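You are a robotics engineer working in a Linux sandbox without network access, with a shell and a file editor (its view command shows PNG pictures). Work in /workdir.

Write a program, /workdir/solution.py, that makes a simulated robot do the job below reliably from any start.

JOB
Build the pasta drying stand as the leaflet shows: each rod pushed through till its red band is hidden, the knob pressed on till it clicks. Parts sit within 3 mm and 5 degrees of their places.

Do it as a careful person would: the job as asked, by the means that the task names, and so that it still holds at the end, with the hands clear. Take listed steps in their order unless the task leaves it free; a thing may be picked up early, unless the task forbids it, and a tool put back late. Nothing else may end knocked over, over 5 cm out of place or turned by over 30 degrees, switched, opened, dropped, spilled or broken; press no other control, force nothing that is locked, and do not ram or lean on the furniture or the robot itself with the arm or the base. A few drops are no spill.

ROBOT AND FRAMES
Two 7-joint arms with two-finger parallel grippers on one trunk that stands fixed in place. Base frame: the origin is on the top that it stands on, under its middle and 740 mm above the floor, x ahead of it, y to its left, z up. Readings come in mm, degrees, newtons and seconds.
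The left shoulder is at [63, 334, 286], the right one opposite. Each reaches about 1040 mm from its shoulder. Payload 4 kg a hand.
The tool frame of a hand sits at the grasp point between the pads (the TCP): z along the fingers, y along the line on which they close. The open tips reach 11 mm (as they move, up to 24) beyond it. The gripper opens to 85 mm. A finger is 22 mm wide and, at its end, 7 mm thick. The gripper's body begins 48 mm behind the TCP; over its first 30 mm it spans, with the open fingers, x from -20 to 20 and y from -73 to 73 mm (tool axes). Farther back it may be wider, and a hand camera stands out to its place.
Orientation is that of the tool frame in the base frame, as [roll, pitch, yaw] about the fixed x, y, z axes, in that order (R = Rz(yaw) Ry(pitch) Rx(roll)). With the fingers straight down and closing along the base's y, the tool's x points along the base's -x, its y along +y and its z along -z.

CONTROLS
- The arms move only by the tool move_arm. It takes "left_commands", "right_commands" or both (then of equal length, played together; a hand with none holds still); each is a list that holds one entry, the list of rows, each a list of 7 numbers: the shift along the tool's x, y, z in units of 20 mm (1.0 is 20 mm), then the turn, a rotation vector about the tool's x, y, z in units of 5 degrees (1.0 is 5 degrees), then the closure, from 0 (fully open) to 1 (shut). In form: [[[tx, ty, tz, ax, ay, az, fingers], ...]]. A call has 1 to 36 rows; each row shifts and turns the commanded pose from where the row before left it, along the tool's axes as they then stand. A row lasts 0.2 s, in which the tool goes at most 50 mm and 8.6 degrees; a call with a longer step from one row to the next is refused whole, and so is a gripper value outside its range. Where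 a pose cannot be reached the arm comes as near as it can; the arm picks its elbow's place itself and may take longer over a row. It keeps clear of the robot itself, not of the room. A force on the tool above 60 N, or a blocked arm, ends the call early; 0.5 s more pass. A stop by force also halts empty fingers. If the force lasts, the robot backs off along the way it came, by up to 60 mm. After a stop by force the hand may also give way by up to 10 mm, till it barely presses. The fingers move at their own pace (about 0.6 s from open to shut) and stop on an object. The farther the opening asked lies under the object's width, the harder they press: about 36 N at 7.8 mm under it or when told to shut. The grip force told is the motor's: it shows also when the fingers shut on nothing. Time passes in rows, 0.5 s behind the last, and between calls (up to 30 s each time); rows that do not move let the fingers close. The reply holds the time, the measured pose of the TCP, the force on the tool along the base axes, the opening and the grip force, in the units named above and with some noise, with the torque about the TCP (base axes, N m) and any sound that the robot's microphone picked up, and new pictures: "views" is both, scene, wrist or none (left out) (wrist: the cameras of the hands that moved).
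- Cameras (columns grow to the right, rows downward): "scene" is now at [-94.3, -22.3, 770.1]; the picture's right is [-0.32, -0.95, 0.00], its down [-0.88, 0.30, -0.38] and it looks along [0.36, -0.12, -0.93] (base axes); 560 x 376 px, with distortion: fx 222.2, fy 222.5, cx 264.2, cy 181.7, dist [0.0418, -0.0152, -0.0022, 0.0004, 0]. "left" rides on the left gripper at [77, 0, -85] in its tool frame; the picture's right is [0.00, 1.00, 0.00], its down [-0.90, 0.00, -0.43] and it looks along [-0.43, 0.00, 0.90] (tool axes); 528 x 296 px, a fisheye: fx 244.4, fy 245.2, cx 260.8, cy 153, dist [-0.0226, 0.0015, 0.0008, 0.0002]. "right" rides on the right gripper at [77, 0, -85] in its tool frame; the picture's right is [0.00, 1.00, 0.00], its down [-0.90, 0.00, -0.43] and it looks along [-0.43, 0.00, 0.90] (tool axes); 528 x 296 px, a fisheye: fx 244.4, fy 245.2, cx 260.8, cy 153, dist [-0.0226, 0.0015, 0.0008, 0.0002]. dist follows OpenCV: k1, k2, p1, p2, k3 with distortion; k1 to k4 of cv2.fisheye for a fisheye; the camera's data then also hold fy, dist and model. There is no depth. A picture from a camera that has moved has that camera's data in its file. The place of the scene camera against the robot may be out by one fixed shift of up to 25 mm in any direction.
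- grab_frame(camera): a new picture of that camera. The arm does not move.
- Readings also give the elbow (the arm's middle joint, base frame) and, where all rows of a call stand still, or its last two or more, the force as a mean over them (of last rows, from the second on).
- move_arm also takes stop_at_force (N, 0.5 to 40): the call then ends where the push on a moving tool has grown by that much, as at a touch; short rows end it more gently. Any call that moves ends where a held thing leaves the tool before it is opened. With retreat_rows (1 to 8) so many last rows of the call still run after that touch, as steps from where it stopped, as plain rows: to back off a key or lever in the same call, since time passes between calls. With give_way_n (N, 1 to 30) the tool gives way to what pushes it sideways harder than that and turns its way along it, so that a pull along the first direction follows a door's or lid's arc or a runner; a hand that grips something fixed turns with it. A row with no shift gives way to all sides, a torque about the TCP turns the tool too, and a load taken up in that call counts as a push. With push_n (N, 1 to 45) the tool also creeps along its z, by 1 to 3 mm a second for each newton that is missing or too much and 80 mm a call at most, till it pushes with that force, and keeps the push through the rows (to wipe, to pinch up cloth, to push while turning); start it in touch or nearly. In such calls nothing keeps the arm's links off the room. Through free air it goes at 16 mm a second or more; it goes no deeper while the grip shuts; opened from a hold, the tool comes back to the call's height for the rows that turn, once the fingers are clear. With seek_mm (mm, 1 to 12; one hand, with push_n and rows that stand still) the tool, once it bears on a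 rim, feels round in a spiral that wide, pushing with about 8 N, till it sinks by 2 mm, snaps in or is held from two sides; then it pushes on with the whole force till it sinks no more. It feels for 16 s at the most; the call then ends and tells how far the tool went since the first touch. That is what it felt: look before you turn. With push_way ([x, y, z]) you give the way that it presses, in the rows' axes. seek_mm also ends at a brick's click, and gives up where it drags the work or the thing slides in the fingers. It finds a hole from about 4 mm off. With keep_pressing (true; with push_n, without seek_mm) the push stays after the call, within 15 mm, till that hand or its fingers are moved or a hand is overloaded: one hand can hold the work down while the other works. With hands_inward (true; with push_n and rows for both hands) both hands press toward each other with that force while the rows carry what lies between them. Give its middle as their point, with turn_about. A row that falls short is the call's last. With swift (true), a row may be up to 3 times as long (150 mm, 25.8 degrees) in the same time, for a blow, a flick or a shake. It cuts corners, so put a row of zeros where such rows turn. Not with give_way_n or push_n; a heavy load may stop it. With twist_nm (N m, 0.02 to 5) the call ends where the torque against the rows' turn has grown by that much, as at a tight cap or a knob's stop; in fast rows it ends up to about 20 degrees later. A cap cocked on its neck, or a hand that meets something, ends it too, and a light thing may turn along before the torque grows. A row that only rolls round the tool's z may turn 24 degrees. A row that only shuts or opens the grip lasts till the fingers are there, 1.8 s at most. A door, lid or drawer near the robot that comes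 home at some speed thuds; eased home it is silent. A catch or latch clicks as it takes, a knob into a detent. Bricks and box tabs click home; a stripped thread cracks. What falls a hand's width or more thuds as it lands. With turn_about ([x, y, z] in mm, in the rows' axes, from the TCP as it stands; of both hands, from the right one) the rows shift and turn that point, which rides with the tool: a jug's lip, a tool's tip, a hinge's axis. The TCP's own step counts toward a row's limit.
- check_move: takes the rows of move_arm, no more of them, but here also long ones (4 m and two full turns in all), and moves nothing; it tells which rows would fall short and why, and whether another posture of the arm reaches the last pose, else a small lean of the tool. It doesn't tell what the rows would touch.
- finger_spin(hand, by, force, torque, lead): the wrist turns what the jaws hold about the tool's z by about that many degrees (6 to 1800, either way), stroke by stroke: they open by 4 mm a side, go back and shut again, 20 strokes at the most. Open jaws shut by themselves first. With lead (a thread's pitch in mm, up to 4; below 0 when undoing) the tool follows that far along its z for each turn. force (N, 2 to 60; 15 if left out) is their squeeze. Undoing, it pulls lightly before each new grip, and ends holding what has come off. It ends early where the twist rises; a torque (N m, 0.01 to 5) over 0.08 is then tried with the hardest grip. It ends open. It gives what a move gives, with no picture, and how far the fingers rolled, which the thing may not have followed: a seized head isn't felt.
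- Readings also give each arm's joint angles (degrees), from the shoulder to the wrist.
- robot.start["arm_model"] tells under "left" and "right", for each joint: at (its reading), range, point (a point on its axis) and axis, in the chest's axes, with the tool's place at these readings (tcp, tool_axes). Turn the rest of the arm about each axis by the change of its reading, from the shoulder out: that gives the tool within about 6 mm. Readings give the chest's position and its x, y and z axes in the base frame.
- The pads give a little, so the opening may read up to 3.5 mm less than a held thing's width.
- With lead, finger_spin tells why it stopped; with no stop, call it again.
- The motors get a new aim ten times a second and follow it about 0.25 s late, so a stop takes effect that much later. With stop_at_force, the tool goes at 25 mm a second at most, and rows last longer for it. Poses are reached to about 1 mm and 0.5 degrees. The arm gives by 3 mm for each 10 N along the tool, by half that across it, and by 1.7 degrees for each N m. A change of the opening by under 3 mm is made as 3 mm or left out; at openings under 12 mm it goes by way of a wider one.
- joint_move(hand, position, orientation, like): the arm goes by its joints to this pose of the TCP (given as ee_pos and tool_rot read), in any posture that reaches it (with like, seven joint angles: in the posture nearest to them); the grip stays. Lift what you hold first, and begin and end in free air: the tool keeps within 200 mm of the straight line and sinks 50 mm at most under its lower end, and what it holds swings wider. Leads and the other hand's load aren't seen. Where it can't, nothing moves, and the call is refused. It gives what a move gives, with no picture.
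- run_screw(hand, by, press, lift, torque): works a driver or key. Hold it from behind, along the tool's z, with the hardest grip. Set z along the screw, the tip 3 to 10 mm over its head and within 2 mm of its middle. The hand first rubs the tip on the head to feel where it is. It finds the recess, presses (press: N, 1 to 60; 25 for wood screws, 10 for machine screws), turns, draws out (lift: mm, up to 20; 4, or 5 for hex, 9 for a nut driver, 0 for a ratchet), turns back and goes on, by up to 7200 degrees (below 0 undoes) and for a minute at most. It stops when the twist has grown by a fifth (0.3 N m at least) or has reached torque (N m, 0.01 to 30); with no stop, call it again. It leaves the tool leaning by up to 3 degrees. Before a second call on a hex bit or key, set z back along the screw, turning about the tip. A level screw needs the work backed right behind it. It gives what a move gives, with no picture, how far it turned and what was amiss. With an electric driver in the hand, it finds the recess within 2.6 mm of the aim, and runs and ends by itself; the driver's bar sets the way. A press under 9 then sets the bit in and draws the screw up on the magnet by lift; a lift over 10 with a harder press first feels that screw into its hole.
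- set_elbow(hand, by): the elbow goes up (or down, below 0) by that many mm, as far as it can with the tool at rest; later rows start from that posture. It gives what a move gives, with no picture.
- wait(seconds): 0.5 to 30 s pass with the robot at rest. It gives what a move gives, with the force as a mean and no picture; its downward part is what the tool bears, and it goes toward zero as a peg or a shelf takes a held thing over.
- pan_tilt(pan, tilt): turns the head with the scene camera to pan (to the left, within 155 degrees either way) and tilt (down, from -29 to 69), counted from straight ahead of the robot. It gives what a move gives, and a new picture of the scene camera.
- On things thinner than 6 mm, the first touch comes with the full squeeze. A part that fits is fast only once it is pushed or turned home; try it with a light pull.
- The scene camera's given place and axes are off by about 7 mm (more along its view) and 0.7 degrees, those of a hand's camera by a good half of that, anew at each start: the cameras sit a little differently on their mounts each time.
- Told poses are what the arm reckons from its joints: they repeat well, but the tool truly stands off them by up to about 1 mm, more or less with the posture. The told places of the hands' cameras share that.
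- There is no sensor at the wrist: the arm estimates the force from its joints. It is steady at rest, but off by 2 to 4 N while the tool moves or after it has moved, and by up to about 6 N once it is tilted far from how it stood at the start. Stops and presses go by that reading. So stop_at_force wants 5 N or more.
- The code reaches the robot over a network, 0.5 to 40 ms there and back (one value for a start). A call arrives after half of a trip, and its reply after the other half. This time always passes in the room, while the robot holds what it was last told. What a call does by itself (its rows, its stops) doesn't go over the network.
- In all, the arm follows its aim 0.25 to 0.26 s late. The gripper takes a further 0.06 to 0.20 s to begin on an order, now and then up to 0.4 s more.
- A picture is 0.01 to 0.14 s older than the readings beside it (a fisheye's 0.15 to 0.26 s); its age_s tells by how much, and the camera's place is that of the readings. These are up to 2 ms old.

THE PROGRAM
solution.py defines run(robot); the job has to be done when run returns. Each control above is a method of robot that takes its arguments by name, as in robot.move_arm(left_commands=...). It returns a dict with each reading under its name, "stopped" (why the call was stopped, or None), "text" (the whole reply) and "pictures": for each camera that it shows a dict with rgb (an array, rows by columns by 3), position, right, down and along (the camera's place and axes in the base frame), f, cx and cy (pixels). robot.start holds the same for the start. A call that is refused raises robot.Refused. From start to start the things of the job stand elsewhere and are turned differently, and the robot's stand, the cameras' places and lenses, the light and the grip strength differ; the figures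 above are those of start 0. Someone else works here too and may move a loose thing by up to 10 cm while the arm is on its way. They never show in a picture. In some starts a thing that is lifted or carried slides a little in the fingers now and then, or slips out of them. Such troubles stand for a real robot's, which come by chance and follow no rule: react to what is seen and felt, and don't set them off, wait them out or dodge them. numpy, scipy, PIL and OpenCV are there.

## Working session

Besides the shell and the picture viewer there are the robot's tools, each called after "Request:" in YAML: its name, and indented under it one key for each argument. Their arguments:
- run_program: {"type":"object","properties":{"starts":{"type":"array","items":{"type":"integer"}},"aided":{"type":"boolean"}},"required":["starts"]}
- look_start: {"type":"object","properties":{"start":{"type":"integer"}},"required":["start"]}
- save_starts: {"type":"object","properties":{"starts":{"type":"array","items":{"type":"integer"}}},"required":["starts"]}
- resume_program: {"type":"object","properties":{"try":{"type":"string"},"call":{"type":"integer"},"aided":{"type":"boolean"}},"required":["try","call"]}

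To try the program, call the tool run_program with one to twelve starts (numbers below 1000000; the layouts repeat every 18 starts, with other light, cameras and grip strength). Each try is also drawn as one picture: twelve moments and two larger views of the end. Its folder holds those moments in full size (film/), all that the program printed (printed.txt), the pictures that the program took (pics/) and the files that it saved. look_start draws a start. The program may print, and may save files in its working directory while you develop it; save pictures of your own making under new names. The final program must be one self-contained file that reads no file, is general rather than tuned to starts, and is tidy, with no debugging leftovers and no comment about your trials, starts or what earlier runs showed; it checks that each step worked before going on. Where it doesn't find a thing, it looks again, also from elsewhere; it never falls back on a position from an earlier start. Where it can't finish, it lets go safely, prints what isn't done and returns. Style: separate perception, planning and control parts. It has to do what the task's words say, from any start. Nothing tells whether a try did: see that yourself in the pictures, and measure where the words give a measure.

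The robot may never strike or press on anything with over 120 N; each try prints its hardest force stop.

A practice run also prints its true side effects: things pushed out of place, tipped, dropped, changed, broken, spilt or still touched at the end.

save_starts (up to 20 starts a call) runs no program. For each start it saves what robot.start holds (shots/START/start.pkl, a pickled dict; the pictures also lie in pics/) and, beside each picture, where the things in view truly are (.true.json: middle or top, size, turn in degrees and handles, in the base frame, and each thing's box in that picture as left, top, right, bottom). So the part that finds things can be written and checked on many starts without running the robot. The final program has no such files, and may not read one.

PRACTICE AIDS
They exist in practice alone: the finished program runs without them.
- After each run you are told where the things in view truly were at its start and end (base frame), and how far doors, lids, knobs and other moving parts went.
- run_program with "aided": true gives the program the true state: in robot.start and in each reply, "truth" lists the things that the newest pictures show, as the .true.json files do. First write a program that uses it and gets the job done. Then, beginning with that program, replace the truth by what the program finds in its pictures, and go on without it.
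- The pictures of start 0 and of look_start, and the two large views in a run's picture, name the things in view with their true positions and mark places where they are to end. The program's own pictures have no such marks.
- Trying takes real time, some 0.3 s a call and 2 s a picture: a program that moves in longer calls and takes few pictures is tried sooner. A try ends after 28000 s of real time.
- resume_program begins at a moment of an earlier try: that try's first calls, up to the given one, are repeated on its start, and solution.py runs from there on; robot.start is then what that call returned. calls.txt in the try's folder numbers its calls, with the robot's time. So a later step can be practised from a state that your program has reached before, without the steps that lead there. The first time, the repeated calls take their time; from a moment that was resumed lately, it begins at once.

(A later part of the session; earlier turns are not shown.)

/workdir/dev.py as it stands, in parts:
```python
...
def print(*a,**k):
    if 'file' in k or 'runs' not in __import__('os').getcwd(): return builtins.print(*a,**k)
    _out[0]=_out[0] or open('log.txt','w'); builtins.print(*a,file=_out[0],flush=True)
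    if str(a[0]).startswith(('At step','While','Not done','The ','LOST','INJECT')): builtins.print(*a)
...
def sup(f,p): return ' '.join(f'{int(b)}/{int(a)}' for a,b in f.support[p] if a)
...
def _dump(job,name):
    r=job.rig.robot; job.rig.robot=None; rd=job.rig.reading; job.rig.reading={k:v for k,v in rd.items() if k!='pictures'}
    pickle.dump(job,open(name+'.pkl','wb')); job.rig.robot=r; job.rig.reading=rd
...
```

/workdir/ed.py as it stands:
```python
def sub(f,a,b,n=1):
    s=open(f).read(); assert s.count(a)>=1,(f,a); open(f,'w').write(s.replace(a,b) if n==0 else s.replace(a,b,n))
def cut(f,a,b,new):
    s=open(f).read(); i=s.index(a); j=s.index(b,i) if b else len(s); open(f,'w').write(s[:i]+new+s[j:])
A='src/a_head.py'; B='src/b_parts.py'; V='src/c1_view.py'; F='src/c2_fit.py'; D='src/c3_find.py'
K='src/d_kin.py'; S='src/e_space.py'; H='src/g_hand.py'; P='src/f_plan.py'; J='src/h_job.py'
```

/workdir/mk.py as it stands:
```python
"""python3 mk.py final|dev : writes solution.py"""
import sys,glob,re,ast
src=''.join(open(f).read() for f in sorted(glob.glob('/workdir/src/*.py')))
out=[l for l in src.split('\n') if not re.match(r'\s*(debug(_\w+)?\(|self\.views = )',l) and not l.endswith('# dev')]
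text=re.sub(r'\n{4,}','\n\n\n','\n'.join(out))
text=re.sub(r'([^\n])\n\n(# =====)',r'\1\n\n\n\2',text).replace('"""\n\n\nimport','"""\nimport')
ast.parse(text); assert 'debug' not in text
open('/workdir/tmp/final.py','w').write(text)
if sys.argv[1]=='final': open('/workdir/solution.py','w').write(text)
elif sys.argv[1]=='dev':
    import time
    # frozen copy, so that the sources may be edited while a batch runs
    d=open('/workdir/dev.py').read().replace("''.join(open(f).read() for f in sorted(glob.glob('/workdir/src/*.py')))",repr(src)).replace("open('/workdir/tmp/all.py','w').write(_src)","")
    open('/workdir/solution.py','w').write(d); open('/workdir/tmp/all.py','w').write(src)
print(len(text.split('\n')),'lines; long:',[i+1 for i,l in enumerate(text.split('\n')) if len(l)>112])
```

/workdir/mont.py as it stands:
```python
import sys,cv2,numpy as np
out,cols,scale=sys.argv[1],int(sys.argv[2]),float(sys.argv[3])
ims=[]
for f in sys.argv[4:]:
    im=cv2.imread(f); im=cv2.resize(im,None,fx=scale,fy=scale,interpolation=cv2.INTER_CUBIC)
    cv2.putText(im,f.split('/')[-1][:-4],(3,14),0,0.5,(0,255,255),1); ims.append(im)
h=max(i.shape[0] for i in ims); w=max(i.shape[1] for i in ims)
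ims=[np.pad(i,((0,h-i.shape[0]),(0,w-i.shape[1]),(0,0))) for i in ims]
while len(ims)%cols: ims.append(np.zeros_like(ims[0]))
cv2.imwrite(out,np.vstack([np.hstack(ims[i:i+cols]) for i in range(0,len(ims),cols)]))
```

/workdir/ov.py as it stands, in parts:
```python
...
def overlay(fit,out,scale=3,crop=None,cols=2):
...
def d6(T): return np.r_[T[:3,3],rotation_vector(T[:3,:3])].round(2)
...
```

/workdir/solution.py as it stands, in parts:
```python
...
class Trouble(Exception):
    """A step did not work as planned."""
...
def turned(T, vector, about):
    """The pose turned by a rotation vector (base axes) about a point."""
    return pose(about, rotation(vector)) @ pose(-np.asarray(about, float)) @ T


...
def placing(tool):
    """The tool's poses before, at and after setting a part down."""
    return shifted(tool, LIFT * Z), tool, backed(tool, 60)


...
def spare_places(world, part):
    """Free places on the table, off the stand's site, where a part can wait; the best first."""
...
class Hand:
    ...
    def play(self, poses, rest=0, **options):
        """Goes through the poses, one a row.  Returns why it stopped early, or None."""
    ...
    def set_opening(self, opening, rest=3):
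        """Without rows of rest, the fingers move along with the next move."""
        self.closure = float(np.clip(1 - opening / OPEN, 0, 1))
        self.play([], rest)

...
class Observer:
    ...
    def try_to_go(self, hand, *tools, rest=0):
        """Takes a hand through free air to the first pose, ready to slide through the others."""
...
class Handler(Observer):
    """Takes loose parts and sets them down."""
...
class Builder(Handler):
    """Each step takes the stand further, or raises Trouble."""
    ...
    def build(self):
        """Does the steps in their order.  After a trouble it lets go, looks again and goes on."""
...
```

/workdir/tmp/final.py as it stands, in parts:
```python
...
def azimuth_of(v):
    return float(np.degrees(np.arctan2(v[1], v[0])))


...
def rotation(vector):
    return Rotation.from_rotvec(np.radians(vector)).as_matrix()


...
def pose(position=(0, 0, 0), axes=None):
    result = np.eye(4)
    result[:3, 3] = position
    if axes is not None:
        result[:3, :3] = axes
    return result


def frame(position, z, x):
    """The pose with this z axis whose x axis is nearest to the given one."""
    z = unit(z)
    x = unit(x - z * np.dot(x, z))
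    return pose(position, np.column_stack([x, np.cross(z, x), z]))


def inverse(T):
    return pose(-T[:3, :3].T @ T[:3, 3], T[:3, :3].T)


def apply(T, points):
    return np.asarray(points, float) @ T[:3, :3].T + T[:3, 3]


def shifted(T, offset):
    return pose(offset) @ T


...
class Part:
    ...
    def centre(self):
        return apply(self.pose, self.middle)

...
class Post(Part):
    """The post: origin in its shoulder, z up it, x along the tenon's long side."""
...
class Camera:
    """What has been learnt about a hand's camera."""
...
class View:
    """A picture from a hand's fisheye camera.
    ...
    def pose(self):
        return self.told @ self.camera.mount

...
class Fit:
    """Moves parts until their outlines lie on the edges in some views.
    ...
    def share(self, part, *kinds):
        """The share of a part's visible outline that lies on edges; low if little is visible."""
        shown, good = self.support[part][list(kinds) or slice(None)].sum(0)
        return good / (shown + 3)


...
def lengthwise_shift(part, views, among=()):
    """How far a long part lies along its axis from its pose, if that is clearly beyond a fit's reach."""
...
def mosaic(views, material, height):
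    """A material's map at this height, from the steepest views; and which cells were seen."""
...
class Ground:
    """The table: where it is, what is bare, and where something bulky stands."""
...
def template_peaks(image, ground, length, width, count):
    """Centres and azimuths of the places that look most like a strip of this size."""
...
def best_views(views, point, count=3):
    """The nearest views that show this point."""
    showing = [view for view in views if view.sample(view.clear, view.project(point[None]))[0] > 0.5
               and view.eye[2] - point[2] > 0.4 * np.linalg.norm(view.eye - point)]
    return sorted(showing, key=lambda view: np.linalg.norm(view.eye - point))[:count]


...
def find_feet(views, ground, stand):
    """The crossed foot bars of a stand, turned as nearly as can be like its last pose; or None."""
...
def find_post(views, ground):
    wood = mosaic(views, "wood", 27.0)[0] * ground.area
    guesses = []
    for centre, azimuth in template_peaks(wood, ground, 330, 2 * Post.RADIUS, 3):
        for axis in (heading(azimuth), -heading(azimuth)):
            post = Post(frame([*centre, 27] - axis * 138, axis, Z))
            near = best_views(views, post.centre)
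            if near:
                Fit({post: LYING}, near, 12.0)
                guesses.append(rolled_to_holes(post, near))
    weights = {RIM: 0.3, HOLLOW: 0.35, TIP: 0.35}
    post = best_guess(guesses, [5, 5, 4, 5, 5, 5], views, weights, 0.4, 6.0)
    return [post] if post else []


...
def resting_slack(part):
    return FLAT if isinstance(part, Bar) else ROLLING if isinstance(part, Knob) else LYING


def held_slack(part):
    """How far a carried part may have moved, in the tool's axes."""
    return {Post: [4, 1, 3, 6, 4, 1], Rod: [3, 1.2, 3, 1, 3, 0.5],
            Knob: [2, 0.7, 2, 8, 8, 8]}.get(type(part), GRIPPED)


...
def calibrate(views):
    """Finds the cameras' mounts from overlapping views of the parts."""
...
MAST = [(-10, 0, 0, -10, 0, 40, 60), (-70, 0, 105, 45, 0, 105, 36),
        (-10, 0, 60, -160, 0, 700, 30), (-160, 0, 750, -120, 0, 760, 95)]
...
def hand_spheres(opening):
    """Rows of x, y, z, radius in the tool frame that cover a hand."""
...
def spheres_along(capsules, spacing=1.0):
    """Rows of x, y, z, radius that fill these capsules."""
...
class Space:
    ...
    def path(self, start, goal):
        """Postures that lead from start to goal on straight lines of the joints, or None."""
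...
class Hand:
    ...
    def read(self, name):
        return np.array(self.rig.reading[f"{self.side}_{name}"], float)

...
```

```bash
cd /workdir && cat > tmp/pl.py <<'E'
import glob,os,sys
run=sys.argv[1]; a,b=map(float,sys.argv[2:4])
calls=[l.split() for l in open(f'runs/{run}/calls.txt')]
g=[c for c in calls if c[-1]=='grab_frame']
pics=[os.path.basename(f)[:-4] for f in sorted(glob.glob(f'runs/{run}/pics/*.png')) if not os.path.basename(f).startswith('000')]
print(' '.join(f'{p}@{c[0]}/{float(c[1]):.0f}s' for c,p in zip(g,pics) if a<float(c[1])<b))
E
python3 tmp/pl.py 052_start216 170 420;  python3 tmp/pl.py 052_start216 1000 1400; python3 tmp/pl.py 052_start217 850 1400
```

```text
095_left@76/170s 108_left@87/204s 110_left@89/208s 113_left@91/212s 115_right@93/218s 118_right@96/223s 121_right@98/227s 125_right@101/242s 131_right@107/250s 136_right@111/264s 149_left@122/311s 151_left@124/314s 156_left@128/323s 159_right@131/335s 162_right@133/339s 164_right@135/343s 170_right@140/361s 176_right@146/369s 182_right@151/387s 185_left@154/394s 187_left@156/400s 189_left@158/402s 195_left@163/412s 196_right@164/412s
616_left@567/1001s 620_right@571/1008s 621_left@572/1008s 623_left@574/1013s 626_left@577/1016s 629_left@580/1019s 633_left@584/1028s 636_right@587/1035s 638_left@589/1044s 645_left@595/1052s 650_left@600/1065s 652_left@602/1068s 654_left@604/1072s 656_right@606/1078s 658_right@608/1082s 660_right@610/1087s 662_left@612/1094s 668_left@618/1102s 678_left@626/1119s 694_left@641/1148s 696_left@643/1152s 698_left@645/1156s 702_right@649/1166s 705_right@651/1171s 707_right@653/1176s 709_left@655/1187s 715_left@661/1195s 718_left@664/1202s 723_left@669/1210s 725_left@671/1218s 731_left@677/1226s 737_left@682/1235s 739_right@684/1240s 742_right@687/1256s 744_right@689/1257s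 759_left@704/1281s 762_right@707/1293s
578_right@532/852s 580_left@534/859s 586_left@540/867s 589_left@543/876s 591_right@545/881s 598_right@551/895s 600_right@553/896s 610_left@563/926s 612_left@565/930s 615_left@567/933s 617_right@569/939s 620_right@572/944s 622_right@574/948s 624_left@576/954s 630_left@582/962s 636_left@588/975s 638_right@590/979s 642_right@593/995s 644_right@595/996s 656_left@607/1014s 658_right@609/1019s
```

View /workdir/runs/052_start216/film.png

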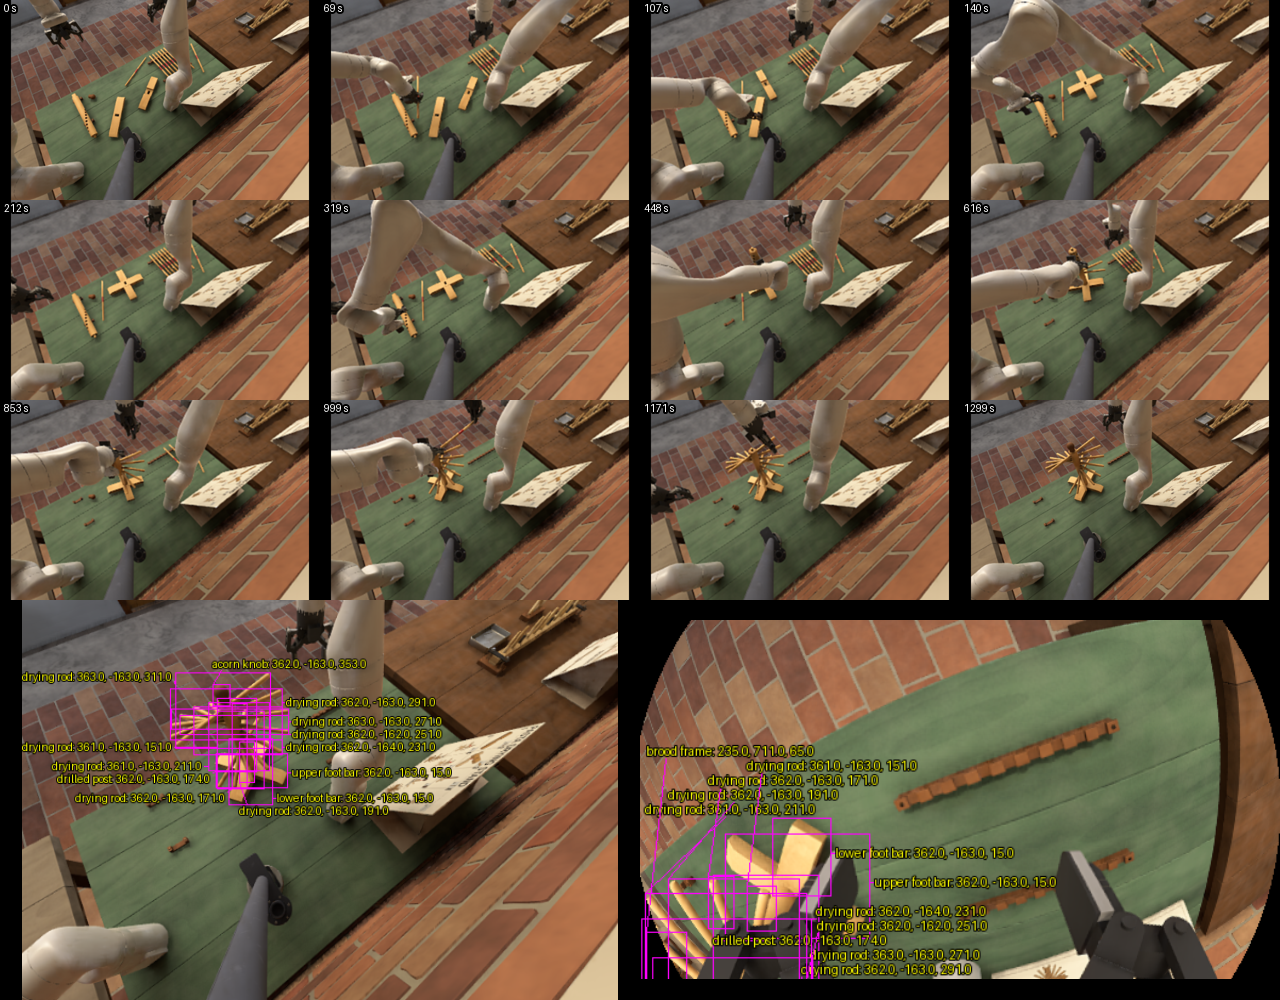

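```bash
cd /workdir && python3 tmp/pl.py 052_start216 135 175; P=runs/052_start216/pics; Q=runs/052_start217/pics; python3 mont.py tmp/m.png 3 1.0 $(ls $P/0[89]*.png | tail -3) $P/668_left.png $P/678_left.png $P/709_left.png $Q/589_left.png $Q/591_right.png $Q/598_right.png $Q/600_right.png $Q/638_right.png $Q/642_right.png
```

```text
078_right@62/140s 085_right@68/148s 090_right@72/158s 092_left@74/163s 095_left@76/170s
```

View /workdir/tmp/m.png

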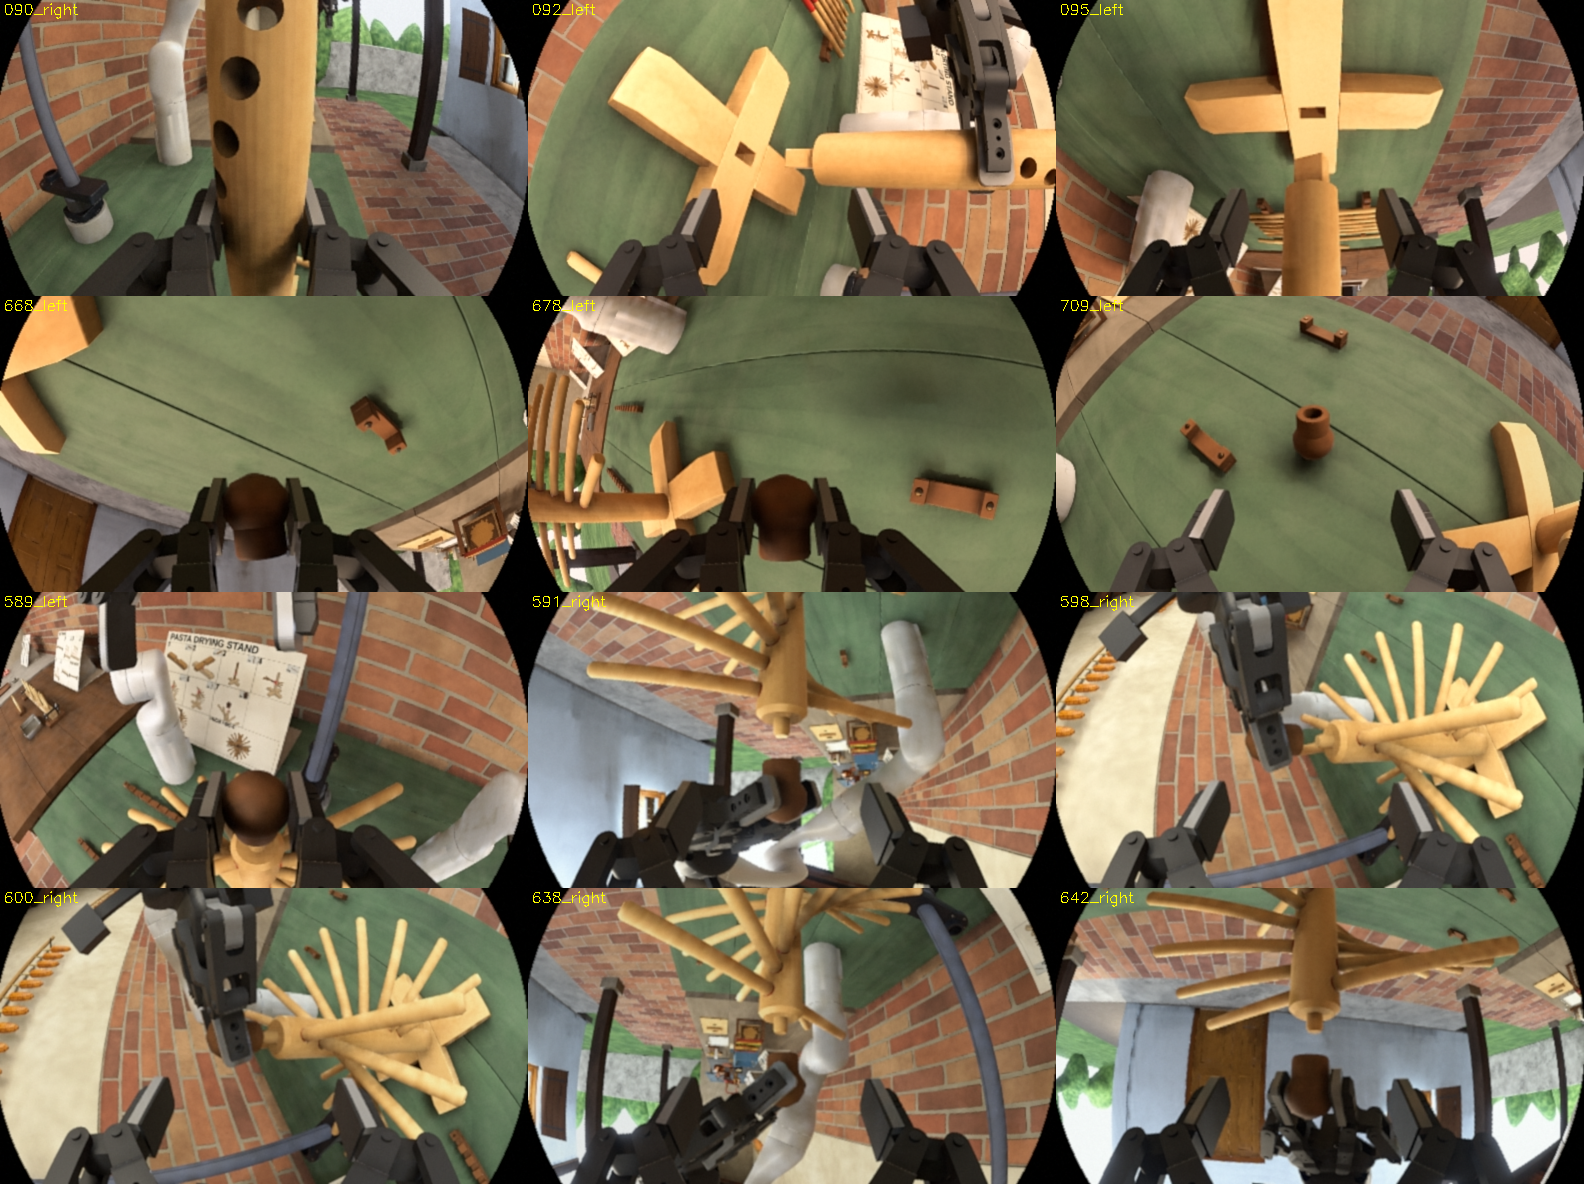

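```bash
cd /workdir && P=runs/052_start216/pics; python3 mont.py tmp/m.png 3 1.0 $P/078_right.png $P/085_right.png $P/090_right.png $P/125_right.png $P/131_right.png $P/136_right.png; sed -n 60,78p runs/052_start216/calls.txt | tr '\n' ';'
```

```text
60 134.0 s move_arm;61 140.0 s move_arm;62 140.0 s grab_frame;63 141.4 s move_arm;64 144.2 s move_arm;65 145.9 s move_arm;66 146.8 s move_arm;67 148.4 s move_arm;68 148.4 s grab_frame;69 155.3 s move_arm;70 157.2 s joint_move;71 158.1 s move_arm;72 158.1 s grab_frame;73 163.1 s move_arm;74 163.1 s grab_frame;75 170.4 s move_arm;76 170.4 s grab_frame;77 171.9 s move_arm;78 173.2 s move_arm;
```

View /workdir/tmp/m.png

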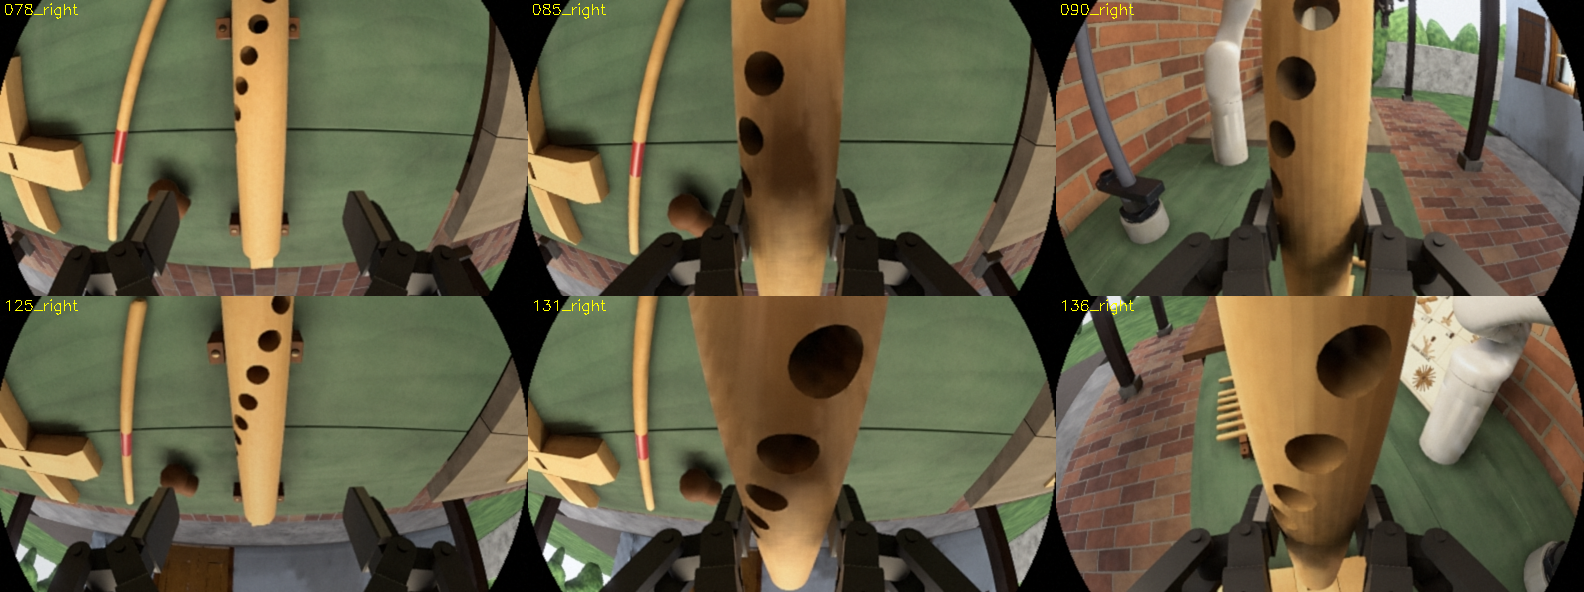

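```bash
cd /workdir && python3 mk.py dev && cat >> solution.py <<'E'

_ds=debug_step
def debug_step(job):
    _ds(job)
    if len(job.world.built)==3: raise SystemExit
_lu=Builder.line_up
def line_up(self,hand,views,*a):
    self.views=views; _dump(self,f'lineup{int(self.rig.reading["time"])}')
    return _lu(self,hand,views,*a)
Builder.line_up=line_up
def run(robot):
    b=Builder(robot)
    with contextlib.suppress(SystemExit): b.build()
E
```

```text
2816 lines; long: []
```

Request:
run_program:
  starts: [216]

```text
start 216: the program ran to its end; ended at 182 s after 84 calls; force stops 0; side effects: none; picture: runs/053_start216/film.png
truly, at the start (base frame, mm): lower foot bar middle [212.0, -261.0, 15.0], turned 124.0 degrees; upper foot bar middle [192.0, -4.0, 15.0], turned -40.0 degrees; drilled post middle [319.0, 162.0, 27.0], turned 90.0 degrees; drying rod middle [325.0, -657.0, 18.0], turned 180.0 degrees; drying rod middle [246.0, -760.0, 6.0], turned 156.0 degrees; drying rod middle [325.0, -598.0, 18.0], turned 180.0 degrees; drying rod middle [325.0, -569.0, 18.0], turned 180.0 degrees; drying rod middle [325.0, -541.0, 18.0], turned 180.0 degrees; drying rod middle [325.0, -512.0, 18.0], turned 180.0 degrees; drying rod middle [325.0, -483.0, 18.0], turned 180.0 degrees; drying rod middle [325.0, -454.0, 18.0], turned 180.0 degrees; drying rod middle [423.0, -293.0, 6.0], turned -65.0 degrees; acorn knob middle [409.0, 70.0, 17.0], turned 48.0 degrees
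truly, at the end (base frame, mm): lower foot bar middle [364.0, -167.0, 15.0], turned -6.0 degrees; upper foot bar middle [364.0, -167.0, 15.0], turned -96.0 degrees; drilled post middle [364.0, -167.0, 174.0], turned -5.0 degrees; drying rod middle [325.0, -657.0, 18.0], turned 180.0 degrees; drying rod middle [246.0, -760.0, 6.0], turned 156.0 degrees; drying rod middle [325.0, -598.0, 18.0], turned 180.0 degrees; drying rod middle [325.0, -569.0, 18.0], turned 180.0 degrees; drying rod middle [325.0, -541.0, 18.0], turned 180.0 degrees; drying rod middle [325.0, -512.0, 18.0], turned 180.0 degrees; drying rod middle [325.0, -483.0, 18.0], turned 180.0 degrees; drying rod middle [325.0, -454.0, 18.0], turned 180.0 degrees; drying rod middle [358.0, 30.0, 6.0], turned -25.0 degrees; acorn knob middle [409.0, 70.0, 17.0], turned 48.0 degrees
```

```bash
cd /workdir && cp tmp/final_v5.py solution.py; grep -v swing runs/053_start216/log.txt | cut -c1-210 | sed -n '1,2p;/step 2 done/,$p'
```

```text
found [('lower', 213, -261, 15, 0.86), ('upper', 194, -3, 15, 0.88), ('post', 319, 162, 27, 0.86), ('rod', 325, -512, 16, 0.96), ('rod', 325, -454, 18, 0.96), ('rod', 325, -483, 16, 0.96), ('rod', 325, -541, 17
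site [ 366. -165.    0.]
== step 2 done at 121.8 cpu 31
take post right [319. 162.  27.] 0.0 62 121.8
check post [-2.05 -0.9   0.59] 95/105 19/30 56/58
  lengthwise post 0.0 132.51 132.51
 hold [ 0.39  0.08 -0.22  1.25  0.21  0.01] 51/59 48/49 37.1 1.69
  lengthwise post -3.0 158.17 158.17
 hold [-0.84  0.38 -1.47 -0.4   0.07 -0.05] 41/56 44/49 37.1 1.51
 view [159.02  44.28 119.15]
 view [ 42.75 160.58 115.66]
 line [0.34 0.63 2.31 0.01 0.03 0.  ] [ 2.37  0.9  64.52 -0.15 -0.04 -0.71] ['131/176 31/60 61/75', '164/229 0/56', '128/200 54/56']
  gap [26.81]
 line [-0.22  0.14  0.34 -0.02 -0.03  0.02] [-0.32 -0.28 32.6  -0.19  0.    0.27] ['170/235 43/90 56/75', '261/365 0/84', '178/281 70/74']
  gap [26.54]
 seated 0.11 [-0.3  0.2  8.6]
 post [ 0.02 -1.15 -0.07] [ 0.12 -0.02  0.13] 149/176 0/60 56/60
== step 3 done at 181.5 cpu 36
```

```bash
cd /workdir && cat > tmp/t4.py <<'E'
exec(open('/workdir/ov.py').read())
import json,glob
job=pickle.load(open(glob.glob('runs/053_start216/lineup*.pkl')[0],'rb'))
v0=job.views[0]; CAM=inverse(v0.tools['right'])@v0.told
P='runs/052_start216/pics/'
def load(n,tools=None):
    side=n.split('_')[1]; d=json.load(open(P+n+'.json')); d['rgb']=cv2.imread(P+n+'.png')[...,::-1]
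    T=frame(d['position'],d['along'],np.array(d['right']))@inverse(CAM)
    hand=getattr(job,side); sp=hand_spheres(37 if n in('085_right','090_right') else 85); sp=sp[sp[:,2]>-95]
    tools=dict(tools or {}); tools[side]=T
    return View(d,hand.camera,tools,np.column_stack([apply(T,sp[:,:3]),sp[:,3]]))
names=[os.path.basename(f)[:-4] for f in sorted(glob.glob(P+'0[01]*.png'))[3:9]] if (os:=__import__('os')) else 0
print(names)
sv=[load(n) for n in names]
post,=find_post(sv,job.world.ground); print('survey',d6(post.pose),post.centre,post.rating, post.pose[:3,0])
a=load('078_right')
p=copy.copy(post); f=Fit({p:resting_slack(p)*[1,1,.25,.3,.3,1]},[a],9.0); print('check',d6(inverse(post.pose)@p.pose),sup(f,p))
b=load('085_right'); c=load('090_right'); d=load('092_left',c.tools); e=load('095_left',c.tools)
h=copy.copy(p); h.carrier='right'; h.pose=inverse(shifted(b.tools['right'],-65*Z))@p.pose; print('in hand',d6(h.pose))
for v in (b,c):
    print('sweep',lengthwise_shift(h,[v]))
    g=copy.copy(h); f=Fit({g:held_slack(g)},[v],6.0); print(d6(inverse(h.pose)@g.pose),sup(f,g)); h=g
w=c.tools['right']@h.pose; print('world',w[:3,3],azimuth_of(w[:3,0]),w[:3,2])
feet=find_feet([d,e],job.world.ground,job.world.built[:2]); print('feet',feet.pose[:3,3],azimuth_of(feet.pose[:3,0]))
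for k in (0,1,-1):
    g=copy.copy(h); g.pose=h.pose@pose(20*k*Z,rotation(20*k*Z)); f=Fit({g:held_slack(g)},[c,d,e],8.0); print(k,d6(inverse(h.pose)@g.pose),sup(f,g))
    if k==0: overlay(f,'tmp/m.png',1,cols=3)
E
python3 tmp/t4.py
```

```text
['002_left', '005_left', '007_left', '010_right', '012_right', '015_right']
survey [462.72 162.51  27.85 -74.25 -66.63  73.6 ] [319.22 162.41  26.5 ] 0.8461704673058651 [ 0.    0.99 -0.11]
check [-1.24  0.17  1.95  0.28  0.14  0.01] 86/97 20/30 42/43
in hand [-116.03    0.96   -1.75   73.1    65.69   73.97]
  lengthwise post 0.0 127.56 127.56
sweep 0.0
[-0.23 -0.06 -0.07  0.28  0.05  0.97] 43/52 35/35
  lengthwise post 0.0 115.91 115.91
sweep 0.0
[ 0.    2.84 -1.25  0.58  0.1   2.31] 36/56 32/36
world [ 365.81 -164.02  112.82] 16.072846215246468 [ 0.   -0.01  1.  ]
feet [ 365.59 -165.57   -0.  ] -6.518580653268293
0 [ 0.75  1.4  -0.5  -0.06 -0.04 -0.11] 116/168 34/60 47/64
1 [-0.44  1.67 20.14 -0.03  0.12 20.02] 84/152 8/60 47/50
-1 [  0.15   1.14 -19.82  -0.06  -0.01 -20.02] 108/184 1/60 51/78
```

```bash
cd /workdir && cat > tmp/t5.py <<'E'
exec(open('/workdir/ov.py').read())
import json,glob,os,sys,re
job=pickle.load(open(glob.glob('runs/053_start216/lineup*.pkl')[0],'rb'))
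v0=job.views[0]; CAM=inverse(v0.tools['right'])@v0.told
def survey(run):
    P=f'runs/{run}/pics/'; cams={s:Camera(s) for s in('left','right')}
    def load(n):
        side=n.split('_')[1]; d=json.load(open(P+n+'.json')); d['rgb']=cv2.imread(P+n+'.png')[...,::-1]
        T=frame(d['position'],d['along'],np.array(d['right']))@inverse(CAM)
        sp=hand_spheres(85); sp=sp[sp[:,2]>-95]
        cols=[spheres_along([[63,y,30,63,y,286,54]],0.6) for y in(-334,334)]
        return View(d,cams[side],{side:T},np.vstack([np.column_stack([apply(T,sp[:,:3]),sp[:,3]]),spheres_along(MAST),*cols]))
    names=[os.path.basename(f)[:-4] for f in sorted(glob.glob(P+'0[0-2]*.png'))[3:9]]
    sv=[load(n) for n in names]; calibrate(sv); return sv,Ground(sv)
if __name__=='__main__':
  for run in sys.argv[1:]:
    sv,g=survey(run)
    wood = mosaic(sv, "wood", 27.0)[0] * g.area
    print(run,[(c,int(a)) for c,a in template_peaks(wood, g, 330, 2 * Post.RADIUS, 3)])
    post,=find_post(sv,g); print('  survey',post.centre,post.rating, post.pose[:3,0],post.pose[:3,2])
    for k in (0,1,-1):
        p=copy.copy(post); p.pose=post.pose@pose(20*k*Z,rotation(20*k*Z)); f=Fit({p:[5]*6},best_views(sv,p.centre),6.0)
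        print('   ',k,p.centre,sup(f,p),sum(w*f.share(p,kk) for kk,w in {RIM: 0.3, HOLLOW: 0.35, TIP: 0.35}.items()))
E
python3 tmp/t5.py 052_start216 053_start216
```

```text
052_start216 [(array([342., 162.]), 0), (array([ 198., -255.]), 126), (array([195., -21.]), 138)]
  survey [338.38 161.58  22.71] 0.6070400686097693 [0.   0.97 0.24] [-1.    0.    0.01]
    0 [338.22 161.49  22.17] 322/396 7/44 220/238 0.6137349974211594
    1 [319.22 162.45  26.35] 349/405 54/73 220/224 0.844508906043289
    -1 [358.28 161.47  22.29] 303/378 0/30 192/238 0.5174208514392132
053_start216 [(array([342., 162.]), 0), (array([ 198., -255.]), 126), (array([195., -21.]), 138)]
  survey [338.49 161.57  23.15] 0.5955328046410011 [0.   0.97 0.24] [-1.    0.    0.01]
    0 [338.37 161.52  22.81] 324/396 7/44 219/238 0.6137864746619793
    1 [319.24 162.36  26.66] 351/405 56/72 218/224 0.855544916645072
    -1 [358.41 161.48  22.79] 303/378 0/30 193/238 0.5188731335968896
```

```bash
cd /workdir && cat > tmp/e1.py <<'E'
from ed import *
sub(D,'''    post = best_guess(guesses, [5, 5, 4, 5, 5, 5], views, weights, 0.4, 6.0)
    return [post] if post else []
''','''    post = best_guess(guesses, [5, 5, 4, 5, 5, 5], views, weights, 0.3, 6.0)
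    if post:        # the holes run round it like a thread, so only its ends tell which is which
        guesses = [Post(post.pose @ hole @ inverse(Post.holes[2])) for hole in Post.holes[:5]]
        post = best_guess(guesses, [5, 5, 4, 5, 5, 5], views, weights, 0.4, 6.0)
    return [post] if post else []
''')
E
PYTHONPATH=. python3 tmp/e1.py && cat > tmp/t6.py <<'E'
__name__='x'
exec(open('/workdir/tmp/t5.py').read())
_bg=best_guess
for run in sys.argv[1:]:
    run=run.split('/')[-1]
    sv,g=survey(run)
    log=[]
    def best_guess(guesses,*a,**k):
        r=_bg(guesses,*a,**k); log.append([round(float(p.rating),2) for p in guesses]); return r
    post=find_post(sv,g); best_guess=_bg
    print(run,post[0].centre.round() if post else None,max(log[0]),log[-1],flush=True)
E
export OMP_NUM_THREADS=1; (python3 tmp/t6.py runs/052_start* runs/038_start15[3-7] > tmp/a.txt 2>&1 &); python3 tmp/t6.py runs/040_start* runs/037_start* > tmp/b.txt 2>&1; sleep 15; cat tmp/a.txt tmp/b.txt
```

```text
052_start209 [217. 161.  26.] 0.9 [0.51, 0.58, 0.9, 0.6, 0.56]
052_start210 [219. 162.  27.] 0.9 [0.51, 0.6, 0.9, 0.61, 0.56]
052_start211 [267. 414.  27.] 0.9 [0.56, 0.65, 0.9, 0.57, 0.54]
052_start212 [218. 163.  28.] 0.88 [0.51, 0.59, 0.88, 0.59, 0.56]
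052_start213 [267. 210.  25.] 0.88 [0.53, 0.61, 0.88, 0.58, 0.54]
052_start214 [218. 160.  26.] 0.88 [0.49, 0.58, 0.88, 0.57, 0.55]
052_start215 [219. 162.  27.] 0.88 [0.5, 0.6, 0.88, 0.58, 0.55]
052_start216 [319. 162.  26.] 0.61 [0.45, 0.52, 0.62, 0.84, 0.58]
052_start217 [267. 410.  25.] 0.91 [0.57, 0.64, 0.91, 0.59, 0.55]
038_start153 [269. 413.  25.] 0.91 [0.57, 0.66, 0.91, 0.58, 0.54]
038_start154 [217. 160.  27.] 0.88 [0.5, 0.6, 0.88, 0.59, 0.56]
038_start155 [217. 161.  26.] 0.89 [0.5, 0.6, 0.89, 0.59, 0.56]
038_start156 [218. 161.  27.] 0.89 [0.51, 0.6, 0.89, 0.59, 0.56]
038_start157 [268. 411.  27.] 0.92 [0.58, 0.65, 0.92, 0.59, 0.56]
040_start200 [317. 160.  25.] 0.84 [0.51, 0.61, 0.84, 0.58, 0.55]
040_start201 [318. 162.  26.] 0.88 [0.53, 0.61, 0.88, 0.59, 0.56]
040_start202 [216. 161.  27.] 0.9 [0.51, 0.58, 0.9, 0.61, 0.56]
040_start203 [268. 263.  27.] 0.91 [0.55, 0.61, 0.91, 0.6, 0.55]
040_start204 [216. 212.  28.] 0.92 [0.52, 0.59, 0.92, 0.6, 0.54]
040_start205 [218. 161.  26.] 0.88 [0.5, 0.61, 0.88, 0.58, 0.56]
040_start206 [269. 163.  27.] 0.86 [0.5, 0.59, 0.86, 0.58, 0.55]
040_start207 [266. 413.  25.] 0.91 [0.58, 0.64, 0.91, 0.57, 0.54]
040_start208 [220. 163.  27.] 0.9 [0.51, 0.58, 0.9, 0.6, 0.57]
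037_start144 [319. 162.  27.] 0.85 [0.53, 0.61, 0.85, 0.6, 0.56]
037_start145 [269. 411.  26.] 0.92 [0.58, 0.64, 0.92, 0.62, 0.55]
037_start146 [316. 160.  26.] 0.84 [0.52, 0.63, 0.84, 0.58, 0.56]
037_start147 [319. 161.  26.] 0.85 [0.51, 0.6, 0.85, 0.58, 0.55]
037_start148 [218. 161.  27.] 0.89 [0.51, 0.58, 0.89, 0.6, 0.57]
037_start149 [269. 262.  26.] 0.86 [0.54, 0.6, 0.86, 0.59, 0.54]
037_start150 [220. 212.  26.] 0.91 [0.52, 0.6, 0.91, 0.59, 0.55]
037_start151 [219. 161.  27.] 0.86 [0.5, 0.6, 0.86, 0.58, 0.56]
037_start152 [269. 162.  27.] 0.89 [0.54, 0.59, 0.89, 0.58, 0.56]
```

```bash
cd /workdir && grep -H -o -E "\('post', -?[0-9]+, -?[0-9]+, (1[0-9]|2[0-2]|3[2-9]|[4-9][0-9]), [0-9.]+\)" runs/*/log.txt | uniq | head -20; cat runs/0[3-5]*/printed.txt | grep -E "^(At step|While|Not done)" | sed -E 's/At step [0-9]+: //; s/\[.*\]//; s/\(.*//; s/(left|right)/X/' | sort | uniq -c | sort -rn; grep -H LOST runs/*/log.txt | awk '{print $2}' | sort | uniq -c
```

```text
     24 injected drop.
      9 the X arm was stopped on its way 
      8 the rod is not where it was.
      6 the rod does not lie in the fingers as it should.
      6 the rod did not come along.
      6 the fingers missed the knob.
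      6 the X arm has no free path to .
      5 there is no room for the fingers at the rod.
      5 the post does not lie in the fingers as it should.
      3 there is no way to move the knob.
      3 the upper foot bar does not lie in the fingers as it should.
      2 the rod has slipped in the fingers.
      2 the post and its place cannot be made out.
      2 the fingers missed the rod.
      2 the fingers met something at the rod.
      1 the upper foot bar has slipped in the fingers.
      1 the rods cannot all be seen to be centred.
      1 the post does not stand where it should.
      1 the other hand cannot get a look at the post.
      1 the knob and its place cannot be made out.
      1 the foot bars are not where they were.
      1 the fingers missed the lower foot bar.
      1 the fingers met something at the upper foot bar.
      1 the fingers met something at the lower foot bar.
      1 something lies where the knob is to go.
      1 Not done: lower foot bar: 1 of 1 not fitted; upper foot bar: 1 of 1 not fitted; post: 1 of 1 not fitted; rod: 9 of 9 not fitted; knob: 1 of 1 not fitted; the rods were not all seen to be centred; the knob has not clicked.
      5 knob
      5 lower
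      3 post
     18 rod
      3 upper
```

```bash
cd /workdir && for f in $(grep -l "LOST post" runs/*/log.txt); do echo $f; grep -A40 "LOST post" $f | grep -E "LOST post|^found|^take post|check post|step 3 done" | cut -c1-90 | head -5; done; grep -H -o -E "\('post', -?[0-9]+, -?[0-9]+, 2[34], [0-9.]+\)" runs/*/log.txt | uniq | head; ls tmp/inj*.py; cat tmp/inj.py 2>/dev/null | head -40
```

```text
runs/033_start126/log.txt
LOST post [331.8 155.7  95.2]
found [('post', 318, 152, 30, 0.84), ('rod', 325, -455, 19, 0.97), ('rod', 325, -485, 18, 
take post left [318. 152.  30.] 8.4 62 381.8
check post [ 1.82  1.46 -0.08] 93/105 15/30 42/42
== step 3 done at 433.0 cpu 83
runs/033_start130/log.txt
LOST post [230.6 161.   96.5]
found [('post', 213, 93, 23, 0.9), ('rod', 224, -424, 17, 0.96), ('rod', 224, -540, 17, 0.
take post left [213.  93.  23.] 0.0 62 358.8
check post [-0.37 -0.02 -0.1 ] 96/103 20/30 70/70
== step 3 done at 423.6 cpu 84
runs/033_start131/log.txt
LOST post [297.3 264.8  94.9]
found [('post', 267, 282, 26, 0.87), ('rod', 276, -498, 19, 0.97), ('rod', 212, -469, 17, 
take post left [267. 282.  26.] 4.8 62 273.3
check post [1.48 1.29 0.3 ] 97/107 20/30 70/70
== step 3 done at 331.0 cpu 77
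runs/033_start130/log.txt:('post', 213, 93, 23, 0.9)
tmp/inj.py
tmp/inj2.py

import os as _os
_start=int(_os.getcwd().split('start')[-1]) if 'start' in _os.getcwd() else 0
_rng=np.random.default_rng(_start); _cnt=collections.Counter(); _take=Handler.take
_PLAN={'LowerBar':(1,),'UpperBar':(1,),'Post':(1,),'Knob':(1,),'Rod':(1,4,8)}
def _inj_take(self,hand,grip):
    _take(self,hand,grip)
    k=type(grip.part).__name__; _cnt[k]+=1
    if _cnt[k] in _PLAN.get(k,()):
        d=_rng.normal(0,8,3)*[1,1,0]; a=_rng.normal(0,5)
        print('INJECT',k,d.round(),round(a))
        hand.slide(turned(shifted(hand.aim,d),a*Z,hand.aim[:3,3]),speed=60)
        c=hand.closure; hand.set_opening(grip.part.width+10,2); hand.closure=c; hand.play([],3)
        raise Trouble('injected drop')
Handler.take=_inj_take
```

```bash
cd /workdir && python3 mk.py dev && cat >> solution.py <<'E'

_cnt=collections.Counter(); _take=Handler.take
def _inj_take(self,hand,grip):
    _take(self,hand,grip)
    k=type(grip.part).__name__; _cnt[k]+=1
    if k=='Post' and _cnt[k]==1:
        part=hand.part; lying=copy.copy(part); lying.pose=hand.origin@part.pose
        for place in itertools.islice(spare_places(self.world,lying),3,60):
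            if self.try_to_go(hand,*placing(turned(place,12*place[:3,2],place[:3,3])@inverse(part.pose))):
                print('INJECT drop at',apply(place,part.middle).round()); break
        c=hand.closure; hand.set_opening(grip.part.width+14,3); hand.closure=c; hand.play([],3)
        raise Trouble('injected drop')
Handler.take=_inj_take
_ds=debug_step
def debug_step(job):
    _ds(job)
    if len(job.world.built)==3: raise SystemExit
def run(robot):
    b=Builder(robot)
    with contextlib.suppress(SystemExit): b.build()
E
```

```text
2819 lines; long: []
```

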